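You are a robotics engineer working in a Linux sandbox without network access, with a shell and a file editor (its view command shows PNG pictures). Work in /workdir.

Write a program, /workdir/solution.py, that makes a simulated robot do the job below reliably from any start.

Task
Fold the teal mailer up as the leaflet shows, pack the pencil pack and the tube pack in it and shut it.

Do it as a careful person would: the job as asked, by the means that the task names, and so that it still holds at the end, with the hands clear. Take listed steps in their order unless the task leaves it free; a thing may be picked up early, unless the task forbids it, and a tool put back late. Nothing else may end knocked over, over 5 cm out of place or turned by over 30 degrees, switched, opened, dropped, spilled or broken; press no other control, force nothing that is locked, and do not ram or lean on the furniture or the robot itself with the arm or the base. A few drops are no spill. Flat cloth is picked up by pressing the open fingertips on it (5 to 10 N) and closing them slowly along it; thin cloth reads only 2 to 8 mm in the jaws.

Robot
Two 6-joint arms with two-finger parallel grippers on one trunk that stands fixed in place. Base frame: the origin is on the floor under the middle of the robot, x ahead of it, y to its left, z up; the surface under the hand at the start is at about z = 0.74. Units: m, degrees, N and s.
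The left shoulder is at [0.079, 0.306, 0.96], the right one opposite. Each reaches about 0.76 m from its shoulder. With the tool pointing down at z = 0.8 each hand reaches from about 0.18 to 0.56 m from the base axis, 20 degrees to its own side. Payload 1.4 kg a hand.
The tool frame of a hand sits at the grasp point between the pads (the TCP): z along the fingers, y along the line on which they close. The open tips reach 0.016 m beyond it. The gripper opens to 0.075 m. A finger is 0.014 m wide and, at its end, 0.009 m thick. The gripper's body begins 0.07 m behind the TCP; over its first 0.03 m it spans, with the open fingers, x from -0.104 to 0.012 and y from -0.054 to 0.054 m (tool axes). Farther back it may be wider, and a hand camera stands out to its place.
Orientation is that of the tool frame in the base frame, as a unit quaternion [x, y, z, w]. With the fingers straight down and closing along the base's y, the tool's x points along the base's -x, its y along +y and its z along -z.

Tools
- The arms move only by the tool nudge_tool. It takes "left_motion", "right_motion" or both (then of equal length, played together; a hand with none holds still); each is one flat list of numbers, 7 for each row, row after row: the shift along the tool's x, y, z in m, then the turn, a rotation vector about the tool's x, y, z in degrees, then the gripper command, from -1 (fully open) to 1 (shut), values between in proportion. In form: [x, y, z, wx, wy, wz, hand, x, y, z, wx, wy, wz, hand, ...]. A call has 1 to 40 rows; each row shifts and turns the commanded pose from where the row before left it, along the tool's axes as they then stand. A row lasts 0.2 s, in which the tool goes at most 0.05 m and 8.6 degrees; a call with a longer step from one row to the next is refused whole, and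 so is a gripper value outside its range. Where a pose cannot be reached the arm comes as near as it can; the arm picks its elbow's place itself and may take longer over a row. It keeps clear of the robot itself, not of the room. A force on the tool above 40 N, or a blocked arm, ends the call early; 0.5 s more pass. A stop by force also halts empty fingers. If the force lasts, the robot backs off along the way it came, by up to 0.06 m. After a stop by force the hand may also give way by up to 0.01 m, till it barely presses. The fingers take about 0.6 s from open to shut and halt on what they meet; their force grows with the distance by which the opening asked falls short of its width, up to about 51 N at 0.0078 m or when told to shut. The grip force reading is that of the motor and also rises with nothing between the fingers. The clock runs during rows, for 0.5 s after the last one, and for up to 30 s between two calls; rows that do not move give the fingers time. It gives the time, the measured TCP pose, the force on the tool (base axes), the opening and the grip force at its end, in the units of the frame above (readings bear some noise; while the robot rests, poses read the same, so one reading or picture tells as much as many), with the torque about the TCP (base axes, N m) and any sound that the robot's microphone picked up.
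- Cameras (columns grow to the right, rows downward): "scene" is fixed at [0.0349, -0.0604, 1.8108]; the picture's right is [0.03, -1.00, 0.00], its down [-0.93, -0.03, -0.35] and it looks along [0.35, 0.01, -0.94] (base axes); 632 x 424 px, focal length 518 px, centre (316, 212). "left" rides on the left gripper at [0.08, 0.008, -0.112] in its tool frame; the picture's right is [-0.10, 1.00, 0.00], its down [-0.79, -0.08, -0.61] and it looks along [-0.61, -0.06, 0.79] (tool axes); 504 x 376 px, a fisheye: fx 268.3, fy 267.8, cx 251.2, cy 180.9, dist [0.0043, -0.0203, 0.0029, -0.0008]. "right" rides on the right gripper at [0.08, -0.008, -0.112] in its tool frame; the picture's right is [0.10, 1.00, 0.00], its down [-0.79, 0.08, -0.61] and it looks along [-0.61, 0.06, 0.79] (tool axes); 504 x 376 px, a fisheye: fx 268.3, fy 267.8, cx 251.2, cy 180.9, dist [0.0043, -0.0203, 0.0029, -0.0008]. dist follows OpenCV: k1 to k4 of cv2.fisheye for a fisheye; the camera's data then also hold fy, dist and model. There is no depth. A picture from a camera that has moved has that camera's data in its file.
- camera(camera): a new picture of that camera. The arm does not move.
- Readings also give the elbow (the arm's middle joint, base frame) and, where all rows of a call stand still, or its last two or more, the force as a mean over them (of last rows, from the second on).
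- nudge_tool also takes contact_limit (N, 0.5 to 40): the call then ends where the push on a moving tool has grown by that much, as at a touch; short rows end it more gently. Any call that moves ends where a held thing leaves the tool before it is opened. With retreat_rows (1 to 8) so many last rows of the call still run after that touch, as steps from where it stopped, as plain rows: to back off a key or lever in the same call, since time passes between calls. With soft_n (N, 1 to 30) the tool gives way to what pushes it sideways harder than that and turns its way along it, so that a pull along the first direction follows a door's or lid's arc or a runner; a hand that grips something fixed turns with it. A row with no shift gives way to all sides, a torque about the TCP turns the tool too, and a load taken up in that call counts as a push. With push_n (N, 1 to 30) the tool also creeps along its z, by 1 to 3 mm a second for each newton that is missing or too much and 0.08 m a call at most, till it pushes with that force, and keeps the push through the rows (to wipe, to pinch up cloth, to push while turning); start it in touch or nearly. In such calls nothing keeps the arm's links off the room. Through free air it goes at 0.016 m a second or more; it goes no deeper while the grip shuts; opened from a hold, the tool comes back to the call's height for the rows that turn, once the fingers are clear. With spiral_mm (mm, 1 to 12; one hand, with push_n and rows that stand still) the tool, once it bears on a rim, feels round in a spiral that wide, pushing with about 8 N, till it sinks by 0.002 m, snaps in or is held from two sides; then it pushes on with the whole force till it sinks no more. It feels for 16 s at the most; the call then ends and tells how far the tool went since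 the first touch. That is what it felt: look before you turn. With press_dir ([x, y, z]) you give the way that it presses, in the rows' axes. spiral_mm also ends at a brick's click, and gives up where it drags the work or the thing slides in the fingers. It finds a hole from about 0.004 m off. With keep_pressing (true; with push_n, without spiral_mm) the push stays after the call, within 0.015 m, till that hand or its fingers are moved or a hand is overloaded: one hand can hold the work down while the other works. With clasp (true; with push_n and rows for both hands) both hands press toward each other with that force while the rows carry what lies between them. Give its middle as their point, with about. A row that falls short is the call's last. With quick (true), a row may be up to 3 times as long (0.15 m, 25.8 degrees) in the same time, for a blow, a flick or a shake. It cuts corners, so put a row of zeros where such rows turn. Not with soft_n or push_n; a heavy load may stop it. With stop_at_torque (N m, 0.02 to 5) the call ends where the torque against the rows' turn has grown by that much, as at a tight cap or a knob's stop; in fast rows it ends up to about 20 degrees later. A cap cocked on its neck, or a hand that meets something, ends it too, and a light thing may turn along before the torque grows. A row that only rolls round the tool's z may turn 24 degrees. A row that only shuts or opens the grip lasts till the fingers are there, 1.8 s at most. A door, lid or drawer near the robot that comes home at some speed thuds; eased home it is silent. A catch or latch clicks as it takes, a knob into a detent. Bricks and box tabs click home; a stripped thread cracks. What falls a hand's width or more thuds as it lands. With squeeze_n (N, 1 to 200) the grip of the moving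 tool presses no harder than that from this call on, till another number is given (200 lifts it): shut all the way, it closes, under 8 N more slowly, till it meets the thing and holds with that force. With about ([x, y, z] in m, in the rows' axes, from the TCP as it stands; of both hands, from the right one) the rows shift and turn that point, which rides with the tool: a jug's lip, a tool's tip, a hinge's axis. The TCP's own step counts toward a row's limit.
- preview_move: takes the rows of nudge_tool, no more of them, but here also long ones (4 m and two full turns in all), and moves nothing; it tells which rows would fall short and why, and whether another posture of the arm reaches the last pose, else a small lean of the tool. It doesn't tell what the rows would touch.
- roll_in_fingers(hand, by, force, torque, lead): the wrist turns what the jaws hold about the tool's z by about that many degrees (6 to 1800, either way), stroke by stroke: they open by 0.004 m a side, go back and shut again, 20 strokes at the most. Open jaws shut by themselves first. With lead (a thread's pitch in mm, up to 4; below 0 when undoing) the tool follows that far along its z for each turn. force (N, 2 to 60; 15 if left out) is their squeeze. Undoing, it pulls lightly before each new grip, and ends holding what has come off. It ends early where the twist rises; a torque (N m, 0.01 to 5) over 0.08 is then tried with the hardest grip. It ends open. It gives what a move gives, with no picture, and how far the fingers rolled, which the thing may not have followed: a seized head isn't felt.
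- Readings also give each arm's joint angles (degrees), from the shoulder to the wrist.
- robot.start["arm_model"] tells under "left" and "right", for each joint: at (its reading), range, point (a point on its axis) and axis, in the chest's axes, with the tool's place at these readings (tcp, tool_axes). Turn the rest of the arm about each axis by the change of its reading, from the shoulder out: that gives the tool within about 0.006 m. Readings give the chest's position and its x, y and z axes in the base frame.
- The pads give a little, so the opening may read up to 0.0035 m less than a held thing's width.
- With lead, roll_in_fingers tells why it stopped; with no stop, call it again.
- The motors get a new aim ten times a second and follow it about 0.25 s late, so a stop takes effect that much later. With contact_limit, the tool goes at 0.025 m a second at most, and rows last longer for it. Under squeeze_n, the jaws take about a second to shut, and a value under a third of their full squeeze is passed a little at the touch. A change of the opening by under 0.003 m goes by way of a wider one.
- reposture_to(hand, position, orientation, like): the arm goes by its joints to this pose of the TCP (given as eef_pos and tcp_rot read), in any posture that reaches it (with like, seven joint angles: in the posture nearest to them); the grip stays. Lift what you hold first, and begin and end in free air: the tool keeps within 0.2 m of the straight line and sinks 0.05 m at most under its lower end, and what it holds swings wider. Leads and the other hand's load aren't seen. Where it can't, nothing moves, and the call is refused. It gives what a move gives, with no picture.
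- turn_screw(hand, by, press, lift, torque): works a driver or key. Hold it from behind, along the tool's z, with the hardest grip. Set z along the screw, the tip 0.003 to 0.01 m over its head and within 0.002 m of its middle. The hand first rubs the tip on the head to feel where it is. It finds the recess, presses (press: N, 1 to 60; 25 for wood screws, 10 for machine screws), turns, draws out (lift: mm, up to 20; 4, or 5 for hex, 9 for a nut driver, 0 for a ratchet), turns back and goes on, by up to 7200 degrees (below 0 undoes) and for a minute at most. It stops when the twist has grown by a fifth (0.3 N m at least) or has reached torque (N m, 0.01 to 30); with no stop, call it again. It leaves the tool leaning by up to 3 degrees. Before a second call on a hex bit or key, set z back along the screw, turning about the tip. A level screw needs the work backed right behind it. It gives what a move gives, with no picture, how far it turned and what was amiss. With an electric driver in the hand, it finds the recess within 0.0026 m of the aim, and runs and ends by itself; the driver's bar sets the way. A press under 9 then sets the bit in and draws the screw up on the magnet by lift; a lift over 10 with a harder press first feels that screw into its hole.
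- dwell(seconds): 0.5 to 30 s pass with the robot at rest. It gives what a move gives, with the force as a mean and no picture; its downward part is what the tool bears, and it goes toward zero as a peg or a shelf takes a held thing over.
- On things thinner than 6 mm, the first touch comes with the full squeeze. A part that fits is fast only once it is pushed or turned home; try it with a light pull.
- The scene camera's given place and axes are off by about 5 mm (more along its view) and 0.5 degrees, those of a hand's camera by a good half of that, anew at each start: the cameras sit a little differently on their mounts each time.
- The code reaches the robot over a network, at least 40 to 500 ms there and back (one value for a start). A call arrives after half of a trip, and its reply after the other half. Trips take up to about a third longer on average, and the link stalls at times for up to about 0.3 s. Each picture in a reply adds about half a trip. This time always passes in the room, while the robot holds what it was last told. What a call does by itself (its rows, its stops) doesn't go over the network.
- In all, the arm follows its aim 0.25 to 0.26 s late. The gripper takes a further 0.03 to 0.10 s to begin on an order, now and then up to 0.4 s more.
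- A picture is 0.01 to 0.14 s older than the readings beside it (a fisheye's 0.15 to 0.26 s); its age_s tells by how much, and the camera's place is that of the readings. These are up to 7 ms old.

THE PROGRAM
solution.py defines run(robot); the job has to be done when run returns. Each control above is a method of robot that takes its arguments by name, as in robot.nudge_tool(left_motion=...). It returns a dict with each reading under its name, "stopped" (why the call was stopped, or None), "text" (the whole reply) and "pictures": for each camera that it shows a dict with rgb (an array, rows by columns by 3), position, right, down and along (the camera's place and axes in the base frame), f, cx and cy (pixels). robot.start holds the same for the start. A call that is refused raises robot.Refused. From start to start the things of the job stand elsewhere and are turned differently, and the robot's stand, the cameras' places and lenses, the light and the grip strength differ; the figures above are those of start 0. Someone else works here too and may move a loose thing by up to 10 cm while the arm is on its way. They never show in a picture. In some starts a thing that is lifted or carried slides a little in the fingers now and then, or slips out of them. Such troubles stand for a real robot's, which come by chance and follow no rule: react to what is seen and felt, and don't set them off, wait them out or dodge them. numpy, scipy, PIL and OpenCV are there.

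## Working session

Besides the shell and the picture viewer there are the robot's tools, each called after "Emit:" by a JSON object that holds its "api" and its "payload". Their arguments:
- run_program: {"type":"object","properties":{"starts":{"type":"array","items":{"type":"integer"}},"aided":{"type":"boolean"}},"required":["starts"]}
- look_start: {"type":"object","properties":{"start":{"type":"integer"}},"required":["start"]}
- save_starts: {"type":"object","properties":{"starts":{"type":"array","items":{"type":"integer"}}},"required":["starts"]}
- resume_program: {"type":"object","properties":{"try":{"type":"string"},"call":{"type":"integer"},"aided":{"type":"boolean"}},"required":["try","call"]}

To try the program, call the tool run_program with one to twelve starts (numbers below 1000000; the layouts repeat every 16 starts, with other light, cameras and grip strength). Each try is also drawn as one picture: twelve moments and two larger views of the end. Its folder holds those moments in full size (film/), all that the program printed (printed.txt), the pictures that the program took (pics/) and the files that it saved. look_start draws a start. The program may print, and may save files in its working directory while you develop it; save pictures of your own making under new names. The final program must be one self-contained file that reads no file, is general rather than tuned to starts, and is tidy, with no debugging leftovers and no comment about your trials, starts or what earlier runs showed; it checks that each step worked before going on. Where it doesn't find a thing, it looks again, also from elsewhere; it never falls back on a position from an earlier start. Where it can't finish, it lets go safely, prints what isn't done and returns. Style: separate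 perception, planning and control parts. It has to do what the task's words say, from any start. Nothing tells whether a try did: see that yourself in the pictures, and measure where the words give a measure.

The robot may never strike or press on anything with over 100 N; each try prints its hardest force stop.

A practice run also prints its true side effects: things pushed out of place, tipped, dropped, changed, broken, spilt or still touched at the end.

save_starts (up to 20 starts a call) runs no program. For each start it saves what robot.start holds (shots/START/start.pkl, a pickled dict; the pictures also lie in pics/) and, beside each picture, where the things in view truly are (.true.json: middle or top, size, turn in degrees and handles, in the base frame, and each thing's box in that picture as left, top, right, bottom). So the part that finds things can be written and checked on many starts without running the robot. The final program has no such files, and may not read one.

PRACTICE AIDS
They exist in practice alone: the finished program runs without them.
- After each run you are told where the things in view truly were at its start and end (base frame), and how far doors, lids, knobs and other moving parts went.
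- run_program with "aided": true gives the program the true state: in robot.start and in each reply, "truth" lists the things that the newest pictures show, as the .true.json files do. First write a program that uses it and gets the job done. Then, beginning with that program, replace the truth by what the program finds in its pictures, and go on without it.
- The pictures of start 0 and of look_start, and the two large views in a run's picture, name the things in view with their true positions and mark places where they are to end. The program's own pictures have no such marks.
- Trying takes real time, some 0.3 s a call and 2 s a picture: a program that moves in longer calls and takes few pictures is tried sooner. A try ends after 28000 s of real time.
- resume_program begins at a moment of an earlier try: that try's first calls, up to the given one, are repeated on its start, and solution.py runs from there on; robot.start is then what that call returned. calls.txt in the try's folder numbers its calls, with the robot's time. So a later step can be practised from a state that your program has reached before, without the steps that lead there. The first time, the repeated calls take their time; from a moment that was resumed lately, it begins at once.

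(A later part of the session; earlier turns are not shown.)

```bash
cd /workdir; cat src/b_perception.py
```

```text
from a_geometry import *
# ======================================================================================
# Perception
# ======================================================================================

TEAL = 0.3


class Picture:
    """A picture with its camera model and the colour channels that the fits use."""

    def __init__(self, data):
        self.rgb = np.asarray(data["rgb"])
        left, _, right = np.linalg.svd(np.column_stack([data["right"], data["down"], data["along"]]))
        self.given = pose(data["position"], left @ right)
        self.focal = np.array([data["f"], data.get("fy", data["f"])], float)
        self.centre = np.array([data["cx"], data["cy"]], float)
        self.dist = np.array(data["dist"]) if data.get("model") == "fisheye" else None
        colour = cv2.GaussianBlur(self.rgb.astype(np.float32), (0, 0), 0.6)
        self.grey = colour.mean(2)
        self.shade = np.log(self.grey + 12)
        cyan = (colour[..., 1] + colour[..., 2]) / 2
        self.chroma = cyan - colour[..., 0]
        self.teal = self.chroma / (cyan + 12)

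    def _stretch(self, t):
        k, t2 = self.dist, t * t
        return 1 + t2 * (k[0] + t2 * (k[1] + t2 * (k[2] + t2 * k[3])))

    def project(self, T, points):
        X = (np.asarray(points, float) - T[:3, 3]) @ T[:3, :3]
        if self.dist is None:
            return X[..., :2] / np.maximum(X[..., 2:], 1e-3) * self.focal + self.centre
        r = np.linalg.norm(X[..., :2], axis=-1, keepdims=True) + 1e-12
        t = np.minimum(np.arctan2(r, X[..., 2:]), 1.7)
        return X[..., :2] / r * t * self._stretch(t) * self.focal + self.centre

    def rays(self, T, pixels):
        m = (np.asarray(pixels, float) - self.centre) / self.focal
        if self.dist is None:
            return unit(np.concatenate([m, np.ones(m.shape[:-1] + (1,))], -1)) @ T[:3, :3].T
        t = d = np.linalg.norm(m, axis=-1, keepdims=True) + 1e-12
        for _ in range(8):
            t = d / self._stretch(t)
        return np.concatenate([m / d * np.sin(t), np.cos(t)], -1) @ T[:3, :3].T

    def on_level(self, T, pixels, height):
        rays = self.rays(T, pixels)
        return T[:3, 3] + rays * (height - T[2, 3]) / np.minimum(rays[..., 2:], -1e-3)

    def grid(self, step):
        return np.dstack(np.indices(self.grey.shape)[::-1])[step // 2::step, step // 2::step]

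    @staticmethod
    def read(channel, pixels, outside=0.0):
        return map_coordinates(channel, [pixels[..., 1], pixels[..., 0]], order=1, cval=outside)


def nominal_mount(hand):
    s = SIDE[hand]
    return pose([0.0803, s * 0.0078, -0.1116], frame([-0.6091, -s * 0.0598, 0.7908], np.array([-s * 0.0977, 0.9952, 0])))


def find_mount(picture, hand):
    """Where the camera sits on its gripper, from the outline of the open fingers."""
    outlines = (([[5, 3.33, 18.57], [5, 8.37, -9.78], [5, 27.06, -55]], (8, 8), 1),
                ([[-2.85, 0, 18.57], [-40.74, 2.28, -20], [-60.83, 4.41, -40]], (8, 4), -1),
                ([[4, 0, 18.57], [4, 3.33, 18.57]], (2,), 1))
    points, tangents = [], []
    for s in (1, -1):
        for corners, counts, sense in outlines:
            corners = np.array(corners, float)
            for a, b, count in zip(corners[:-1], corners[1:], counts):
                for t in np.arange(1, count + 1) / (count + 1):
                    points.append((a + (b - a) * t + [0, 37.5, 0]) * [MM, s * MM, MM])
                    tangents.append(unit((b - a) * sense * s * [1, s, 1]))
    points, tangents = np.array(points), np.array(tangents)
    scale = np.array([3 * MM] * 3 + [np.radians(0.25)] * 3)
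    nominal, x = nominal_mount(hand), np.zeros(6)
    for reach in (14, 10, 6, 3, 3):
        T = nudged(nominal, x * scale)
        pixels = picture.project(T, points)
        normals = unit((picture.project(T, points + tangents * MM) - pixels)[:, ::-1] * [1, -1])
        t = np.arange(-reach - 1, reach + 1.01, 0.25)
        profile = picture.read(picture.grey, pixels[:, None] + t[:, None] * normals[:, None])
        rise = profile[:, 8:] - profile[:, :-8]
        best, top = rise.argmax(1), rise.max(1)
        good = (top > 25) & (best > 0) & (best < rise.shape[1] - 1)
        weight = np.maximum(rise - 0.6 * top[:, None], 0) * (abs(np.arange(rise.shape[1]) - best[:, None]) < 8)
        found = pixels + normals * ((weight @ t[4:-4]) / (weight.sum(1) + 1e-9))[:, None]

        def misfit(y):
            gaps = ((picture.project(nudged(nominal, y * scale), points) - found) * normals).sum(1)
            return np.concatenate([gaps * good / 0.3, y])

        x = least_squares(misfit, x, loss="soft_l1", f_scale=2).x
    return nudged(nominal, x * scale)


def gripper_solids(opening):
    """Convex pieces of a gripper in its tool frame, each as its corner points."""
    finger = np.array([[6, 0, 19], [6, 4, 19], [-5, 0, 19], [-5, 4, 19], [6, 28, -57], [6, 0, -57], [0, 28, -72], [0, 0, -72],
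                       [-42, 0, -20], [-42, 10, -20], [-100, 0, -52], [-100, 22, -57]]) * MM
    body = np.array([[x, y, z] for x in (-104, 8) for y in (-52, 52) for z in (-70, -100)]) * MM
    return [(finger + [0, opening / 2, 0]) * [1, s, 1] for s in (1, -1)] + [body]


def robot_mask(picture, camera, arms, own=None):
    """True where the picture is clear of the robot. arms: hand -> (joint angles, tool pose, opening)."""
    hidden = np.zeros(picture.grey.shape, np.uint8)
    for hand, (q, tool, opening) in arms.items():
        drawn = np.zeros_like(hidden)
        for solid in gripper_solids(opening):
            corners = apply(tool, solid)
            filled = np.concatenate([corners, ((corners[:, None] + corners) / 2).reshape(-1, 3)])
            filled = filled[(filled - camera[:3, 3]) @ camera[:3, 2] > -0.01]
            if len(filled) > 2:
                cv2.fillConvexPoly(drawn, cv2.convexHull(np.round(picture.project(camera, filled)).astype(np.int32)), 1)
        joints = KINEMATICS[hand].chain(q)[1]
        rods = [(joints[5], apply(tool, [-0.044, 0, -0.1]), 0.045), (joints[3], joints[5], 0.05)]
        if hand != own:
            rods += [(joints[1], joints[2], 0.05), (joints[2], joints[3], 0.05),
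                     (apply(tool, [0, 0, -0.11]), apply(tool, [0.085, 0, -0.118]), 0.025)]
        for a, b, radius in rods:
            for p in np.linspace(a, b, 10):
                away = p - camera[:3, 3]
                if away @ camera[:3, 2] > 0.02:
                    size = picture.focal[0] * np.arcsin(min(radius / np.linalg.norm(away), 1.0))
                    cv2.circle(drawn, tuple(int(c) for c in picture.project(camera, p)), int(size), 1, -1)
        grow = 7 if hand == own or own is None else 21
        hidden |= cv2.dilate(drawn, np.ones((grow, grow), np.uint8))
    if picture.dist is not None:
        rows, columns = np.indices(hidden.shape)
        hidden[np.hypot(columns - picture.centre[0], rows - picture.centre[1]) > 268] = 1
    hidden[:3], hidden[-3:], hidden[:, :3], hidden[:, -3:] = 1, 1, 1, 1
    return hidden == 0


def _outline_samples():
    rows = []
    for k, panel in enumerate(PANELS):
        for side, (a, b) in enumerate(zip(panel.outline, np.roll(panel.outline, -1, 0))):
            count = max(1, int(np.linalg.norm(b - a) / (4 * MM)))
            for t in (np.arange(count) + 0.5) / count:
                p = a + (b - a) * t
                beyond = p + panel.normals[side] * MM
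                joined = [j for j, other in enumerate(PANELS) if side in panel.creases and j != k
                          and (PARENT[j] == k or PARENT[k] == j) and other.contains(beyond)]
                if not (panel.name == "front" and abs(p[0]) < 12 * MM and p[1] < -0.1):
                    rows.append((k, p, panel.along[side], panel.normals[side], joined[0] if joined else -1))
    return [np.array(column) for column in zip(*rows)]


EDGE_PANEL, EDGE_POINT, EDGE_ALONG, EDGE_NORMAL, EDGE_JOINED = _outline_samples()


RIMS = [np.vstack([np.linspace(a, b, int(np.linalg.norm(b - a) / 0.02) + 1, endpoint=False)
                   for a, b in zip(panel.outline, np.roll(panel.outline, -1, 0))]) for panel in PANELS]


def fill(shape, polygons):
    mask = np.zeros(shape, np.uint8)
    for polygon in polygons:
        cv2.fillPoly(mask, [np.round(np.clip(polygon, -2000, 2000) * 8).astype(np.int32)], 1, shift=3)
    return mask


def cast(poses, eye, rays):
    """For rays from the eye, the distance to each panel's near face (infinite where it is missed)."""
    depth = np.full((len(rays), len(PANELS)), np.inf)
    for k, (panel, T) in enumerate(zip(PANELS, poses)):
        origin, local = (eye - T[:3, 3]) @ T[:3, :3], rays @ T[:3, :3]
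        t = (np.sign(origin[2]) * CARD / 2 - origin[2]) / (local[:, 2] + 1e-12)
        hit = (t > 0) & panel.contains(origin + t[:, None] * local)
        depth[hit, k] = t[hit]
    return depth


class Outline:
    """The borders of the mailer's teal faces that a camera should see."""

    def __init__(self, picture, camera, poses, clear):
        eye = camera[:3, 3]
        facing = ((eye - poses[:, :3, 3]) * poses[:, :3, 2]).sum(1)
        R, sense = poses[EDGE_PANEL, :3, :3], np.sign(facing)[EDGE_PANEL]
        points = np.einsum("nij,nj->ni", R, EDGE_POINT + np.outer(sense, UP) * CARD / 2) + poses[EDGE_PANEL, :3, 3]
        pixels = picture.project(camera, points)
        outward = picture.project(camera, points + np.einsum("nij,nj->ni", R, EDGE_NORMAL) * MM) - pixels
        along = picture.project(camera, points + np.einsum("nij,nj->ni", R, EDGE_ALONG) * MM) - pixels
        normals = unit(along[:, ::-1] * [1, -1])
        spread = (outward * normals).sum(1)
        normals *= np.sign(spread)[:, None]
        rows = np.arange(len(points))
        inside = cast(poses, eye, picture.rays(camera, pixels - 2 * normals))
        beyond = cast(poses, eye, picture.rays(camera, pixels + 3 * normals))
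        own = inside[rows, EDGE_PANEL]
        open_air = np.isinf(beyond.min(1))
        crease = EDGE_JOINED >= 0
        covered = beyond.min(1) < np.linalg.norm(points - eye, axis=1) - 6 * MM
        keep = np.isfinite(own) & (own <= inside.min(1) + 1e-4) & ~covered & (abs(spread) > 0.05)
        keep &= open_air | ~crease & (beyond.min(1) > own + 8 * MM)
        free = clear.astype(np.float32)
        keep &= (picture.read(free, pixels - 2 * normals) > 0.99) & (picture.read(free, pixels + 2 * normals) > 0.99)
        self.panel, self.points, self.pixels = EDGE_PANEL[keep], points[keep], pixels[keep]
        self.normals, self.open_air, self.crease = normals[keep], open_air[keep], crease[keep]
        self.weight = np.minimum(np.linalg.norm(along[keep], axis=1), 1.0) * np.where(self.crease, 0.4, 1.0)
        moved = picture.project(camera, self.points[:, None] + np.eye(3) * 1e-5) - self.pixels[:, None]
        self.gain = np.einsum("nij,nj->ni", moved, self.normals) / 1e-5

    def response(self, picture, clear, reach):
        """How much each place on each border's normal looks like the end of a teal face."""
        t = np.arange(-reach - 3, reach + 3.01, 0.5)
        line = self.pixels[:, None] + t[:, None] * self.normals[:, None]
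        teal, chroma, shade = (picture.read(c, line) for c in (picture.teal, picture.chroma, picture.shade))
        free = picture.read(clear.astype(np.float32), line)[:, 6:-6] > 0.99
        inner, outer = teal[:, 2:-10], np.minimum(teal[:, 8:-4], teal[:, 11:-1])
        fall = (chroma[:, 4:-8] - chroma[:, 8:-4]) / (np.maximum(chroma[:, 2:-10], 0) + 8)
        ends = np.clip(fall, 0, 1) * np.clip((inner - outer) / 0.25, 0, 1)
        step = np.clip(abs(shade[:, 4:-8] - shade[:, 8:-4]) * 1.5, 0, 0.5) * ~self.open_air[:, None]
        strength = np.maximum(ends, step) * np.clip((np.minimum(inner, teal[:, :-12]) - 0.15) / 0.1, 0, 1)
        return t[6:-6], strength * free


class Belief:
    """Gaussian belief about the mailer's place and creases, and the errors of arms and scene camera."""

    PLACE, ANGLES, SCENE, SIZE = slice(0, 6), slice(6, 22), slice(34, 40), 46
    JOINTS = {"left": slice(22, 28), "right": slice(28, 34)}
    LOCAL = slice(40, 46)
    LOCAL_SPREAD = np.array([2.5 * MM] * 3 + [np.radians(0.5)] * 3)

    def __init__(self):
        self.x = np.zeros(self.SIZE)
        spread = np.zeros(self.SIZE)
        spread[self.PLACE] = [0.02, 0.02, 0.3 * MM, 0.002, 0.002, 0.1]
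        spread[self.ANGLES] = np.radians(0.3)
        spread[22:34] = np.radians([1, 1.5, 1.5, 2, 1.5, 1.5] * 2)
        spread[self.SCENE] = [5 * MM, 5 * MM, 10 * MM] + [np.radians(0.5)] * 3
        spread[self.LOCAL] = self.LOCAL_SPREAD
        self.P = np.diag(spread ** 2)

    def place(self, x=None):
        p = (self.x if x is None else x)[self.PLACE]
        return pose(p[:3] + [0, 0, TABLE], exp_rot([p[3], p[4], 0]) @ exp_rot([0, 0, p[5]]))

    def angle(self, name):
        return float(np.degrees(self.x[self.ANGLES][INDEX[name] - 1]))

    def points(self):
        return mailer_points(self.place(), self.x[self.ANGLES])

    def loosen(self, k, value, spread):
        self.x[k] = value
        self.P[k, :], self.P[:, k] = 0, 0
        self.P[k, k] = spread ** 2

    def expect_angle(self, name, degrees, spread):
        self.loosen(self.ANGLES.start + INDEX[name] - 1, np.radians(degrees), np.radians(spread))

    def expect_place(self, M, shift, degrees):
        values = (M[0, 3], M[1, 3], 0, 0, 0, np.radians(yaw_of(M)))
        for k, spread in enumerate((shift, shift, 0.3 * MM, 0.004, 0.004, np.radians(degrees))):
            self.loosen(k, values[k], spread)

    def disturb(self, shift, degrees):
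        for k, spread in ((0, shift), (1, shift), (5, np.radians(degrees))):
            self.P[k, k] += spread ** 2

    def tool(self, hand, q, x=None):
        x = self.x if x is None else x
        return nudged(KINEMATICS[hand].forward(q + x[self.JOINTS[hand]]), x[self.LOCAL])


class View:
    """A picture, the arms' joint angles and openings as it was taken, and the hand and mount of its camera."""

    def __init__(self, picture, arms, hand=None, mount=None):
        self.picture, self.arms, self.hand, self.mount = picture, arms, hand, mount


class Sighting:
    """One view, to be explained by a state near the belief."""

    def __init__(self, belief, view, room):
        self.belief = belief = copy.deepcopy(belief)
        self.picture, self.hand, self.mount = view.picture, view.hand, view.mount
        self.q = view.arms[self.hand][0] if self.hand else None
        for k, spread in zip(range(belief.LOCAL.start, belief.SIZE), belief.LOCAL_SPREAD):
            belief.loosen(k, 0.0, spread)
        arms = {h: (q + belief.x[belief.JOINTS[h]], belief.tool(h, q), opening) for h, (q, opening) in view.arms.items()}
        camera = self.camera(belief.x)
        self.free, leaflet = robot_mask(self.picture, camera, arms, self.hand), room.leaflet
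        packs = [cv2.convexHull(self.picture.project(camera, corners).astype(np.float32))[:, 0]
                 for corners in room.solids(belief.place()) if ((corners - camera[:3, 3]) @ camera[:3, 2]).min() > 0]
        self.clear = self.free & (cv2.dilate(fill(self.free.shape, packs), np.ones((11, 11))) == 0)
        ground = self.picture.on_level(camera, self.picture.grid(4), TABLE)[..., :2]
        table = (ground[..., 0] < 0.95) & (abs(ground[..., 1]) < 0.9)
        if len(leaflet):
            faces = ConvexHull(np.vstack([leaflet, leaflet + 9 * (leaflet - camera[:2, 3])])).equations
            table &= (ground @ faces[:, :2].T + faces[:, 2]).max(2) > 0
        self.table = cv2.resize(table.astype(np.uint8), self.clear.shape[::-1], interpolation=cv2.INTER_NEAREST) > 0

    def camera(self, x):
        if self.hand:
            return self.belief.tool(self.hand, self.q, x) @ self.mount
        return nudged(self.picture.given, x[Belief.SCENE])

    def outline(self, x):
        """The visible borders at state x, and how far each moves across itself per unit of the state."""
        b, camera = self.belief, self.camera(x)
        poses = panel_poses(b.place(x), x[b.ANGLES])
        o = Outline(self.picture, camera, poses, self.clear)

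        def about(origin):
            return np.hstack([o.gain, np.cross(o.points - origin, o.gain)])

        J = np.zeros((len(o.points), b.SIZE))
        J[:, b.PLACE] = about(b.place(x)[:3, 3])
        for k, panel in enumerate(PANELS[1:], 1):
            moment = np.cross(o.points - apply(poses[k], panel.hinge), o.gain)
            J[:, b.ANGLES.start + k - 1] = moment @ (poses[k][:3, :3] @ panel.axis) * CARRIED[o.panel, k - 1]
        if self.hand:
            J[:, b.LOCAL] = -about(b.tool(self.hand, self.q, x)[:3, 3])
            J[:, b.JOINTS[self.hand]] = J[:, b.LOCAL] @ KINEMATICS[self.hand].jacobian(self.q + x[b.JOINTS[self.hand]])
        else:
            J[:, b.SCENE] = -about(camera[:3, 3])
        return o, J

    def search(self, x, random, trials=150):
        """The best of many guesses, each built by trusting a few edges in turn."""
        o, J = self.outline(x)
        if len(J) < 10:
            return x
        P0 = self.belief.P
        reach = float(np.clip(np.ceil(2.5 * np.sqrt(((J @ P0) * J).sum(1).max())), 4, 70))
        t, strength = o.response(self.picture, self.clear, reach)
        peaks = strength * (strength >= np.roll(strength, 1, 1)) * (strength >= np.roll(strength, -1, 1)) * (strength > 0.2)
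        wide = cv2.GaussianBlur(cv2.dilate(np.minimum(strength * 2, 1).astype(np.float32), np.ones((1, 3))), (9, 1), 2)
        rows, best, best_score = np.arange(len(J)), x, -np.inf
        information = np.linalg.inv(P0)
        for _ in range(trials):
            d, P = self.belief.x - x, P0.copy()
            for _ in range(14):
                variance = ((J @ P) * J).sum(1) + 1
                i = random.choice(len(J), p=np.minimum(variance, 30) / np.minimum(variance, 30).sum())
                odds = peaks[i] * np.exp(-0.5 * (t - J[i] @ d) ** 2 / variance[i])
                if random.random() * (odds.sum() + 0.03) < odds.sum():
                    gain = P @ J[i] / variance[i]
                    d = d + gain * (random.choice(t, p=odds / odds.sum()) - J[i] @ d)
                    P -= np.outer(gain, gain) * variance[i]
            column = np.clip(np.round((J @ d - t[0]) * 2).astype(int), 0, len(t) - 1)
            off = x + d - self.belief.x
            score = wide[rows, column] @ o.weight - 0.5 * off @ information @ off
            if score > best_score:
                best, best_score = x + d, score
        return best

    def refine(self, x, widths=(4, 3, 2, 1.5, 1, 1)):
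        """Pull the borders onto the nearest edges; gives the state, its covariance and each border's match."""
        information = np.linalg.inv(self.belief.P)
        for width in widths:
            o, J = self.outline(x)
            t, strength = o.response(self.picture, self.clear, 3 * width + 1)
            best = (strength * np.exp(-0.5 * (t / (1.5 * width)) ** 2)).argmax(1)
            top = strength[np.arange(len(J)), best]
            near = np.maximum(strength - 0.6 * top[:, None], 0) * (abs(t - t[best][:, None]) <= 1.5)
            gap = near @ t / (near.sum(1) + 1e-9)
            found = np.clip(top * 4 - 0.4, 0, 1)
            d = np.zeros(len(x))
            for _ in range(3):
                match = found / (1 + ((gap - J @ d) / width) ** 2)
                w = match * o.weight / 1.5 ** 2
                A = information + J.T @ (J * w[:, None])
                d = np.linalg.solve(A, J.T @ (w * gap) + information @ (self.belief.x - x))
            x = x + d
        return x, np.linalg.inv(A), o, match

    def silhouette(self, x):
        """The areas (m2) where picture and state both show the mailer, and where only one of them does."""
        b, camera = self.belief, self.camera(x)
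        poses = panel_poses(b.place(x), x[b.ANGLES])
        drawn = fill(self.clear.shape, [self.picture.project(camera, apply(T, rim)) for T, rim in zip(poses, RIMS)]) > 0
        teal = self.picture.teal > TEAL
        differ = (drawn & ~teal | teal & ~drawn & self.table) & self.clear
        differ = cv2.morphologyEx(differ.astype(np.uint8), cv2.MORPH_OPEN, np.ones((3, 3)))
        pixel = (np.linalg.norm(camera[:3, 3] - b.place(x)[:3, 3]) / self.picture.focal[0]) ** 2
        return (drawn & teal & self.clear).sum() * pixel, differ.sum() * pixel

    def merit(self, x):
        """How well a state explains the picture's edges and its teal."""
        b, camera = self.belief, self.camera(x)
        o = Outline(self.picture, camera, panel_poses(b.place(x), x[b.ANGLES]), self.clear)
        t, strength = o.response(self.picture, self.clear, 5)
        found = (np.minimum(strength * 2.5, 1) * np.exp(-0.5 * (t / 3) ** 2)).max(1)
        return (found - 0.4) @ o.weight - self.silhouette(x)[1] / (40 * MM * MM)

    def scan(self, x, k):
        """The state with the one crease k turned to where it best explains the picture."""
        mean, spread = self.belief.x[k], np.sqrt(self.belief.P[k, k])
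        low, high = np.clip(mean + np.array([-2.5, 2.5]) * spread, *PANELS[k - Belief.ANGLES.start + 1].span)
        options = np.tile(x, (int((high - low) / np.radians(5)) + 2, 1))
        options[:, k] = np.linspace(low, high, len(options))
        return max(options, key=lambda y: self.merit(y) - ((y[k] - mean) / spread) ** 2)

    def fit(self, random):
        """Explain the picture; creases that are hardly known are first tried all along their range."""
        b = self.belief
        vague = [k for k in range(b.ANGLES.start, b.ANGLES.stop) if b.P[k, k] > np.radians(11) ** 2]
        guesses = [self.refine(self.search(b.x, random), (4, 3))[0] for _ in range(3)]
        x = max(guesses, key=self.merit)
        for k in vague + vague[:-1]:
            x = self.scan(x, k)
        guesses = [self.refine(x), self.refine(self.search(x, random, 60))]
        return Fit(self, *max(guesses, key=lambda guess: self.merit(guess[0])))


class Fit:
    """A state found in a picture, its covariance, and whether it can be trusted."""

    def __init__(self, sighting, x, P, outline, match):
        self.sighting, self.x, self.P, self.outline, self.match = sighting, x, P, outline, match
        shared, differing = sighting.silhouette(x)
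        self.agreement = shared / (shared + differing + 1e-9)
        self.support = outline.weight @ (match > 0.4)
        self.share = self.support / (outline.weight.sum() + 1e-9)
        self.merit = sighting.merit(x)
        self.sound = self.support > 25 and self.share > 0.5 and self.agreement > 0.75
        self.good = self.sound and self.share > 0.65 and self.agreement > 0.93
        self.camera = sighting.camera(x)
        shown, found = (np.bincount(outline.panel, outline.weight * outline.open_air * w, len(PANELS)) for w in (1, match > 0.4))
        self.amiss = [panel.name for panel, a, b in zip(PANELS[1:], shown[1:], found[1:]) if a > 5 and b < 0.35 * a]
```

```bash
cd /workdir; sed -n 1,60p src/b1_finding.py; grep -n "^def \|^class \|^[A-Z_, ]* = " src/a_geometry.py | cut -c1-170; cat dev/mk.sh; wc -l dev/harness.py 2>/dev/null; ls dev
```

```text
from b_perception import *


class Chart:
    """A picture redrawn as a plan of the things at one height."""

    def __init__(self, sighting, height, step, middle=(0.47, 0.0), half=(0.39, 0.7)):
        self.picture, self.camera = sighting.picture, sighting.camera(sighting.belief.x)
        self.height, self.step, self.origin = height, step, np.subtract(middle, half)
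        xs, ys = (np.arange(0, 2 * h, step) + o for h, o in zip(half, self.origin))
        self.points = np.stack([*np.meshgrid(xs, ys, indexing="ij"), np.full((len(xs), len(ys)), height)], -1)
        self.pixels = self.picture.project(self.camera, self.points).astype(np.float32)
        self.seen = self.draw(sighting.free & sighting.table) > 0.99

    def draw(self, channel):
        return cv2.remap(channel.astype(np.float32), self.pixels, None, cv2.INTER_LINEAR)

    def cells(self, points):
        """The columns and rows that these points cover."""
        eye = self.camera[:3, 3]
        cast_down = eye + (points - eye) * (eye[2] - self.height) / np.maximum(eye[2] - points[..., 2:], 0.02)
        return ((cast_down[..., :2] - self.origin) / self.step)[..., ::-1]

    def mailer(self, M, angles):
        return [self.cells(apply(T, panel.outline)) for T, panel in zip(panel_poses(M, angles), PANELS)]


def locate_mailer(sighting):
    """Where a mailer with the believed creases best covers the teal of a picture, and the share that it covers."""
    chart, angles = Chart(sighting, TABLE, 5 * MM), sighting.belief.x[Belief.ANGLES]
    votes = (np.where(chart.draw(sighting.picture.teal) > TEAL, 1, -1) * chart.seen).astype(np.float32)
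    size = 2 * int(0.3 / chart.step) + 1
    near = cv2.boxFilter(np.maximum(votes, 0), -1, (size // 3, size // 3), borderType=cv2.BORDER_CONSTANT)
    spot, yaws = chart.points[np.unravel_index(near.argmax(), near.shape)], range(-180, 180, 6)
    for _ in range(2):
        results = []
        for yaw in yaws:
            shape = fill((size, size), [cells - chart.cells(spot) + size // 2 for cells in chart.mailer(table_pose(*spot[:2], yaw), angles)])
            score = cv2.filter2D(votes, -1, shape.astype(np.float32), borderType=cv2.BORDER_CONSTANT)
            results.append((score.max(), yaw, score.argmax(), shape.sum()))
        best = max(results)
        spot = chart.points.reshape(-1, 3)[best[2]]
        yaws = {result[1] + d for result in sorted(results)[-8:] for d in (-2, 0, 2)}
    return table_pose(*spot[:2], best[1]), best[0] / (best[3] + 1)


def track(belief, view, room, random):
    """The best fit to a view: near the belief, else farther from it, else wherever the teal is."""
    fit = Sighting(belief, view, room).fit(random)
    if fit.amiss or not fit.good:
        loose = copy.deepcopy(belief)
        for name in fit.amiss[:4]:
            loose.expect_angle(name, belief.angle(name), 20)
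        if fit.agreement < 0.93 or fit.share < 0.6:
            loose.disturb(0.02, 8)
        fit = max(fit, Sighting(loose, view, room).fit(random), key=lambda f: f.merit + 6 * (f is fit))
        if fit.agreement < 0.85 or not fit.sound:
            loose = copy.deepcopy(belief)
            loose.expect_place(locate_mailer(fit.sighting)[0], 0.015, 6)
            fit = max(fit, Sighting(loose, view, room).fit(random), key=lambda f: f.merit + 15 * (f is fit))
18:HANDS = ("left", "right")
19:SIDE = {"left": 1.0, "right": -1.0}
20:OTHER = {"left": "right", "right": "left"}
21:EX, EY, UP = np.eye(3)
22:MM = 1e-3
23:TABLE = 0.74
24:TIP = 0.016
27:def sind(a):
31:def cosd(a):
35:def wrap(a, period=360.0):
39:def unit(v):
44:def exp_rot(v):
50:def log_rot(R):
54:def turn(axis, degrees):
58:def pose(p=(0, 0, 0), R=np.eye(3)):
59:    T = np.eye(4)
64:def inverse(T):
68:def apply(T, points):
72:def shifted(T, d):
76:def nudged(T, twist):
81:def frame(z, x):
87:def table_pose(x, y, yaw):
91:def yaw_of(T):
95:def between(A, B, t):
96:    R = A[:3, :3] @ exp_rot(t * log_rot(A[:3, :3].T @ B[:3, :3]))
100:def steps(A, B, shift, degrees):
105:class Kinematics:
108:    LOW = np.radians([-148, -88, 2, -88, 2, -118])
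109:    HIGH = np.radians([173, 118, 175, 88, 178, 118])
126:            R = exp_rot(a * angle)
127:            T = T @ pose(p - R @ p, R)
167:KINEMATICS = {hand: Kinematics(hand) for hand in HANDS}
174:CARD = 3 * MM
175:HALF_LENGTH = 88 * MM
176:TAG, HAND_AT = {1: "+", -1: "-"}, {1: "right", -1: "left"}
177:SPANS = {"lid": (-60, 100), "front ear": (-25, 105), "back ear": (-60, 105), "wing": (-20, 180)}
180:class Panel:
199:def _panels():
226:PANELS = _panels()
227:INDEX = {panel.name: k for k, panel in enumerate(PANELS)}
228:PARENT = [INDEX.get(panel.parent, -1) for panel in PANELS]
231:def panel_poses(M, angles):
235:        R = exp_rot(panel.axis * angle)
240:def carried_by():
249:CARRIED = carried_by()
252:def _panel_samples(panel, spacing=12 * MM):
260:PANEL_SAMPLES = [_panel_samples(panel) for panel in PANELS]
263:def mailer_points(M, angles):
#!/bin/bash
# usage: mk.sh "until=2, setbacks=0"
cd /workdir; python dev/build.py
cat > solution.py <<E2
import sys; sys.path.insert(0,'/workdir/dev')
import harness
def run(robot): harness.run(robot, $1)
E2
cd dev; python -c "import harness"
170 dev/harness.py
__pycache__
armfit.py
build.py
cam.py
clear.py
ed.py
feas.py
flatfit.py
flex.py
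harness.py
keys.py
kin.py
kin0.py
lab.py
lid.py
mk.sh
mont.py
mountfit.py
ops.py
ops2.py
ortho.py
program.py
rig.py
rig2.py
rig3.py
seq.py
show.sh
t_find.py
t_pack.py
t_pinch.py
t_plan.py
t_track.py
viz.py
```

```bash
cd /workdir; cat dev/harness.py; cat dev/show.sh; cat dev/seq.py; sed -n 177,228p src/a_geometry.py; ls runs 2>/dev/null | tail -12; ls | head -30
```

```text
"""dev harness: logs truth against belief, saves views and states"""
import os
for v in ('OMP_NUM_THREADS','OPENBLAS_NUM_THREADS'): os.environ[v]='1'
import sys,pickle,copyreg,time,traceback,inspect,os
sys.path.insert(0,'/workdir/dev')
import program as pg
from program import *
from PIL import Image
cv2.setNumThreads(1)
NAMES={'front wall':'front','back wall':'back','lid':'lid','tuck flap':'tuck'}
for a,t in (('right','+'),('left','-')):
    NAMES.update({f'{a} front ear':'front ear'+t,f'{a} back ear':'back ear'+t,f'{a} lid wing':'wing'+t,f'{a} outer wall':'outer'+t,f'{a} wall top':'top'+t,f'{a} inner wall':'inner'+t})
SHORT=lambda k:k.replace('front ear','fe').replace('back ear','be').replace('outer','out').replace('inner','in')
def get_pack(n): return next(p for p in PACKS if p.name==n)
copyreg.pickle(Pack,lambda p:(get_pack,(p.name,)))
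f0=lambda v:'['+' '.join('%.0f'%x for x in v)+']'
def overlay(s,x,o=None,match=None,scale=1.25,text=''):
    if o is None: o,_=s.outline(x); match=np.ones(len(o.pixels))
    im=s.picture.rgb.copy(); edge=cv2.Canny(s.clear.astype(np.uint8)*255,50,100)>0; im[edge]=(90,90,255)
    im=cv2.resize(im,None,fx=scale,fy=scale,interpolation=cv2.INTER_CUBIC)
    for p,m,c in zip(o.pixels,match,o.crease):
        cv2.circle(im,tuple(int(round(a)) for a in (p+.5)*scale-.5),1,((255,255,0) if not c else (255,255,255)) if m>.4 else (255,0,0),-1)
    cv2.putText(im,text,(4,14),0,.5,(255,255,0)); return im
def sheet(ims,cols,out):
    h=max(i.shape[0] for i in ims); w=max(i.shape[1] for i in ims); S=np.zeros((h*((len(ims)+cols-1)//cols),w*cols,3),np.uint8)
    for k,i in enumerate(ims): S[k//cols*h:k//cols*h+i.shape[0],k%cols*w:k%cols*w+i.shape[1]]=i
    Image.fromarray(S).save(out)
class Stop(BaseException): pass
SKIP={'need','_call','move_together','call','_take','go','view','look','learn','attempt','run','<lambda>','<listcomp>','<genexpr>','hooked'}
def where():
    f=sys._getframe(1); out=[]
    while f:
        if f.f_code.co_filename.endswith(('program.py','solution.py')) and f.f_code.co_name not in SKIP and f.f_code.co_qualname!='Rig.move': out.append((f.f_code.co_name,f.f_lineno-f.f_code.co_firstlineno))
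        f=f.f_back
    return '<'.join('%s:%d'%o if k==0 else o[0] for k,o in enumerate(out[:2]))
class Spy:
    def __init__(s,r):
        s.r=r; s.start=r.start; s.n=0; s.ang={}; s.shown={}; s.M=None; s.tilt=0; s.things={}; s.last=r.start; s.Refused=r.Refused; s.rig=None
        s.file=open('log.txt','w',buffering=1); s.note(r.start); s.pics={}; s.pending=None; s.wall={}
    def say(s,*a): print(*a,file=s.file)
    def note(s,res):
        s.fresh=set()
        for t in res.get('truth',[]):
            n=t['name'].replace('teal mailer ',''); s.things[n]=t
            if n in NAMES: s.ang[NAMES[n]]=t['now']; s.fresh.add(NAMES[n])
            if n=='teal mailer': s.M=table_pose(*t['centre'][:2],t['yaw']); s.tilt=t['tilt']
        if 'left_eef_pos' in res: s.last=res
    def packs(s):
        out=''
        for p in PACKS:
            t=s.things.get(p.name)
            if t and s.M is not None:
                c=np.array(t['centre']); l=apply(inverse(s.M),c)
                out+=' %s%s'%(p.name[:3],f0([*l*1e3,wrap(t['yaw']-yaw_of(s.M),180),t.get('tilt',0)])+'in' if np.hypot(*l[:2])<.09 else f0([*c*1e3,t['yaw'],t.get('tilt',0)]))
        return out
    def state(s,full=False):
        if s.M is None: return ''
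        ang=' '.join('%s=%.0f%s'%(SHORT(k),v,'' if k in s.fresh else '*') for k,v in sorted(s.ang.items()) if (abs(v)>1.5 if full else abs(v-s.shown.get(k,0))>1.5))
        s.shown.update({k:v for k,v in s.ang.items() if abs(v-s.shown.get(k,0))>1.5})
        pk=s.packs(); new=full or pk!=s.shown.get('pk'); s.shown['pk']=pk
        return f0([*s.M[:2,3]*1e3,yaw_of(s.M)])+('' if not s.tilt else 'tilt%d'%s.tilt)+' '+ang+(pk if new else '')
    def __getattr__(s,k):
        def call(**kw):
            w0=time.time()
            try: res=getattr(s.r,k)(**kw)
            except s.r.Refused as e: s.n+=1; s.say(s.n,where(),'REFUSED',e); raise
            s.n+=1; s.note(res); s.wall[k]=s.wall.get(k,0)+time.time()-w0
            extra={a:b for a,b in res.items() if b and not a.startswith(('left_','right_','chest','left joints','right joints')) and a not in('taken','time','text','pictures','truth') and not a.startswith(('stops so','head pan'))}
            if k=='camera': s.pics[kw['camera']]=(s.n,res['pictures'][kw['camera']])
            else: s.pending=(s.n,where(),[h for h in HANDS if h+'_motion' in kw],extra)
            return {a:b for a,b in res.items() if a!='truth'}
        return call
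def hook(cls,name):
    def deco(fn):
        orig=getattr(cls,name)
        def hooked(*a,**k): return fn(orig,*a,**k)
        setattr(cls,name,hooked)
    return deco
def install(cfg,spy):
    @hook(Rig,'_take')
    def _(orig,rig,reply):
        want={h:a.way for h,a in rig.arms.items()}
        try: return orig(rig,reply)
        finally:
            n,w,hands,extra=spy.pending; M=rig.M; out=[]
            for h,a in rig.arms.items():
                if h in hands or np.linalg.norm(want[h].force)>3:
                    p=want[h].point; now=apply(inverse(M)@a.pose,p); wish=apply(inverse(M)@want[h].T,p)
                    out.append('|%s%s e%s r%s F%s w%.1f'%(h[0].upper(),f0(now*1e3),f0((now-wish)*1e3),f0(np.degrees(M[:3,:3].T@log_rot(a.pose[:3,:3]@want[h].T[:3,:3].T))),f0(M[:3,:3].T@a.force),a.width*1e3))
            spy.say(n,w,'t%.0f/%.0f'%(reply['time'],time.time()-cfg['t0']),spy.state(),*out,extra or '')
    @hook(Rig,'view')
    def _(orig,rig,camera):
        v=orig(rig,camera); v.n,data=spy.pics[camera]; v.camera=camera
        os.makedirs('views',exist_ok=True)
        pickle.dump(dict(data=data,arms=v.arms,hand=v.hand,mount=v.mount,belief=rig.belief,room=rig.room,ang=dict(spy.ang),fresh=spy.fresh,M=spy.M,tilt=spy.tilt,things=dict(spy.things),where=where()),open('views/%03d.pkl'%v.n,'wb'))
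        return v
    orig_track=pg.track
    def track(belief,view,*a):
        t0=time.process_time(); fit=orig_track(belief,view,*a); dt=time.process_time()-t0
        b=copy.deepcopy(belief); b.x,b.P=fit.x,fit.P; err=''
        if spy.M is not None:
            D=inverse(spy.M)@b.place()
            err='dM'+f0([*D[:2,3]*1e3,yaw_of(D)])+' '+' '.join('%s %.0f/%.0f'%(SHORT(k),b.angle(k),v) for k,v in sorted(spy.ang.items()) if abs(b.angle(k)-v)>4 and (k in spy.fresh))
        spy.say('  ',view.n,'LOOK',view.camera,where(),'good' if fit.good else 'sound' if fit.sound else 'BAD','n%.0f s%.2f a%.2f'%(fit.support,fit.share,fit.agreement),'loc'+f0(fit.x[40:43]*1e3),err,fit.amiss or '','%.1fs'%dt)
        Image.fromarray(overlay(fit.sighting,fit.x,fit.outline,fit.match,1.25 if view.hand else 1,'%d %s'%(view.n,where()))).save('views/%03d.jpg'%view.n,quality=88)
        return fit
    pg.track=track
    @hook(Rig,'choose')
    def _(orig,rig,hand,*g):
        merits=[]; f=Sighting.fit
        def fit(s,r): x=f(s,r); merits.append(x); return x
        Sighting.fit=fit
        try: k=orig(rig,hand,*g); return k
        finally:
            Sighting.fit=f; best=max(merits,key=lambda x:x.merit); D=inverse(spy.M)@rig.M
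            spy.say('  ',spy.n,'CHOOSE',hand,where(),[round(x.merit) for x in merits],'n%.0f s%.2f a%.2f'%(best.support,best.share,best.agreement),'dM'+f0([*D[:2,3]*1e3,yaw_of(D)]))
            Image.fromarray(overlay(best.sighting,best.x,best.outline,best.match,1.25,'%d %s'%(spy.n,where()))).save('views/%03d.jpg'%spy.n,quality=88)
    orig_find=pg.find_pack
    def find_pack(sighting,pack,*a,**k):
        t0=time.process_time(); P,q=orig_find(sighting,pack,*a,**k); t=spy.things.get(pack.name)
        spy.say('  ',spy.n,'PACK',pack.name,sighting.hand,where(),'q%.2f'%q,f0([*P[:3,3]*1e3,yaw_of(P)]),'err'+f0([*(P[:2,3]-t['centre'][:2])*1e3,wrap(yaw_of(P)-t['yaw'],180)]) if t else '','%.1fs'%(time.process_time()-t0))
        return P,q
    pg.find_pack=find_pack
    @hook(Room,'chart')
    def _(orig,room,s): orig(room,s); spy.say('   ROOM edge %.3f foot %.3f'%(room.edge,room.foot),room.leaflet[:2,1].round(2))
    @hook(Porter,'plan')
    def _(orig,porter,M,goals):
        t0=time.process_time(); hop,goal=orig(porter,M,goals); d=lambda h:h and (h.name,h.hand,h.sense,h.along,h.pitch)
        spy.say('   HOP pinch',d(hop.pinch),'hold',d(hop.handle),hop.standing,hop.angle,'to',f0([*hop.path[-1][:2,3]*1e3,yaw_of(hop.path[-1])]),'goal',f0([*goal[:2,3]*1e3,yaw_of(goal)]),'margin %.0f'%hop.margin,'%.1fs'%(time.process_time()-t0))
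        return hop,goal
    @hook(Setback,'__init__')
    def _(orig,e,*a):
        orig(e,*a); e.where=where()
    @hook(Job,'attempt')
    def _(orig,job,name,step):
        save(job,spy,'step%d.pkl'%job.done); line='STEP %d %s call %d t%.0f wall %.0f'%(job.done,name,spy.n,spy.last['time'],time.time()-cfg['t0'])
        spy.say(line,spy.state(True)); cfg['trail'].append('%d@%d'%(job.done,spy.n))
        if job.done>=cfg.get('until',99): raise Stop()
        def watched():
            try: return step()
            except Setback as e:
                spy.say('SETBACK',e.where,e); print('call',spy.n,e.where,spy.state(True)); cfg['setbacks']=cfg.get('setbacks',0)-1
                if cfg['setbacks']<0: print('SETBACK',e); raise Stop()
                raise
        return orig(job,name,watched)
    for cls,names in ((Flaps,'pinch tip_up clamp hop crease_front crease_back'),(Sides,'hold_front hold_wall pin turn_ear stand_back_wall roll_wall press_ridge'),(Lid,'stand turn_wing lower press_down')):
        for name in names.split():
            def wrapper(orig,obj,*a,name=name,**k):
                save(cfg['job'],spy,'s%03d_%s.pkl'%(spy.n,name),a); return orig(obj,*a,**k)
            if hasattr(cls,name): hook(cls,name)(wrapper)
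def save(job,spy,name,args=()):
    robot,job.rig.robot=job.rig.robot,None
    pickle.dump(dict(job=job,n=spy.n,ang=spy.ang,M=spy.M,things=spy.things,args=args),open(name,'wb')); job.rig.robot=robot
def run(robot,**cfg):
    spy=Spy(robot); spy.say(time.ctime()); cfg['t0']=time.time(); cfg['trail']=[]; install(cfg,spy)
    try:
        if cfg.get('resume'):
            d=pickle.load(open('/workdir/runs/'+cfg['resume'],'rb')); job=d['job']; job.rig.robot=spy; spy.n=d['n']
            spy.ang={**d['ang'],**spy.ang}; spy.things={**d['things'],**spy.things}; spy.M=d['M'] if spy.M is None else spy.M
            if 'left_eef_pos' in robot.start:
                for a in job.rig.arms.values(): a.take(robot.start)
            else: spy.last=dict(time=0)
        else: job=Job(spy)
        cfg['job']=job; job.spy_args=d.get('args') if cfg.get('resume') else None
        cfg.get('main',Job.run)(job)
    except Stop: pass
    except Exception:
        tb=traceback.format_exc(); spy.say(tb); print(tb[-900:])
    spy.say('END',spy.state(True)); print('END',' '.join(cfg['trail']),'n',spy.n,'t%.0f wall%.0f'%(spy.last['time'],time.time()-cfg['t0']),spy.state(True))
    spy.say('wall',{k:round(v) for k,v in spy.wall.items()},'cpu %.0f'%time.process_time(),'rss',__import__('resource').getrusage(0).ru_maxrss//1000)
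#!/bin/bash
# show.sh RUN FROM TO
cut -c1-230 /workdir/runs/$1/log.txt | sed -n "/^ *${2:-1} /,/^ *${3:-9999} /p" | sed 's/ r\[-\?[01] -\?[01] -\?[01]\]//g; s/ e\[-\?[012] -\?[012] -\?[012]\]//g; s/ F\[-\?[012] -\?[012] -\?[012]\]//g; s/<[a-z_]* t/ t/; s/ loc\[-\?[012] -\?[012] -\?[012]\]//'
import sys,re
run,key=sys.argv[1:3]; pat=sys.argv[3] if len(sys.argv)>3 else '.'; N=int(sys.argv[4]) if len(sys.argv)>4 else 99
import glob
for d in sorted(glob.glob('/workdir/runs/'+run)):
    out=[]; n=0; last=0
    for l in open(d+'/log.txt'):
        a=l.split()
        if len(a)>2 and a[0].isdigit() and key in a[1] and not l.startswith(' '):
            if int(a[0])>last+2:
                n+=1
                if n>N: break
                out.append('\n  @'+a[0])
            last=int(a[0]); w=re.findall(r'w(\d+\.\d)',l)
            out.append(' '.join(x for x in a if '=' in x and re.match(pat,x))+(' CLICK' if 'click' in l else '')+' |')
    print(d.split('/')[-1],*out)
SPANS = {"lid": (-60, 100), "front ear": (-25, 105), "back ear": (-60, 105), "wing": (-20, 180)}


class Panel:
    """A convex piece of the blank. Its outline (mm) begins and ends on its crease."""

    def __init__(self, name, parent, outward, outline, creases=()):
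        self.name, self.parent = name, parent
        self.span = np.radians(SPANS.get(name.strip("+-"), (-8, 120)))
        self.outline = np.column_stack([np.array(outline) * MM, np.zeros(len(outline))])
        self.hinge = (self.outline[0] + self.outline[-1]) / 2
        self.axis = np.cross([*outward, 0.0], UP)
        self.middle = self.outline.mean(0)
        self.along = unit(np.roll(self.outline, -1, 0) - self.outline)
        self.normals = np.cross(self.along, UP)
        self.normals *= np.sign(((self.outline - self.middle) * self.normals).sum(1))[:, None]
        self.creases = {len(outline) - 1, *creases}

    def contains(self, points, margin=0.0):
        return (points @ self.normals.T - (self.outline * self.normals).sum(1) < margin).all(-1)


def _panels():
    def symmetric(half):
        return half + [(-u, v) for u, v in reversed(half)]

    corner = [(49 + 22 * cosd(a), 238 + 22 * sind(a)) for a in (0, 30, 60, 90)]
    panels = [
        Panel("floor", None, (1, 0), symmetric([(88, -51.5), (88, 51.5)]), (0, 1, 2)),
        Panel("front", "floor", (0, -1), symmetric([(85, -51.5), (85, -109.5)]), (0, 2)),
        Panel("back", "floor", (0, 1), symmetric([(85, 51.5), (85, 109.5)]), (0, 1, 2)),
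        Panel("lid", "back", (0, 1), symmetric([(77, 109.5), (77, 209)]), (0, 1, 2)),
        Panel("tuck", "lid", (0, 1), symmetric([(71, 209)] + corner)),
    ]
    ear = [(85, 55), (130, 55), (130, 92), (108, 107), (85, 107)]
    wing = [(77, 114), (85, 116), (95, 121), (105, 129), (115, 140), (125, 154), (125, 186), (77, 203)]
    for s, tag in TAG.items():
        def add(name, parent, outline, creases=()):
            panels.append(Panel(name + tag, parent, (s, 0), [(s * u, v) for u, v in outline], creases))

        add("front ear", "front", [(u, -v) for u, v in ear])
        add("back ear", "back", ear)
        add("wing", "lid", wing)
        add("outer", "floor", [(88, -53), (146.3, -53), (146.3, 53), (88, 53)], (1,))
        add("top", "outer" + tag, [(146.3, -49.5), (153, -49.5), (153, 49.5), (146.3, 49.5)], (1,))
        add("inner", "top" + tag, [(153, -49.5), (209.5, -47), (209.5, 47), (153, 49.5)])
    return panels


PANELS = _panels()
INDEX = {panel.name: k for k, panel in enumerate(PANELS)}
PARENT = [INDEX.get(panel.parent, -1) for panel in PANELS]
076_start3
076_start4
076_start5
076_start7
077_start0
077_start1
077_start11
077_start12
077_start14
077_start2
077_start7
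077_start9
dev
old
pics
runs
shots
solution.py
src
start0
tmp
```

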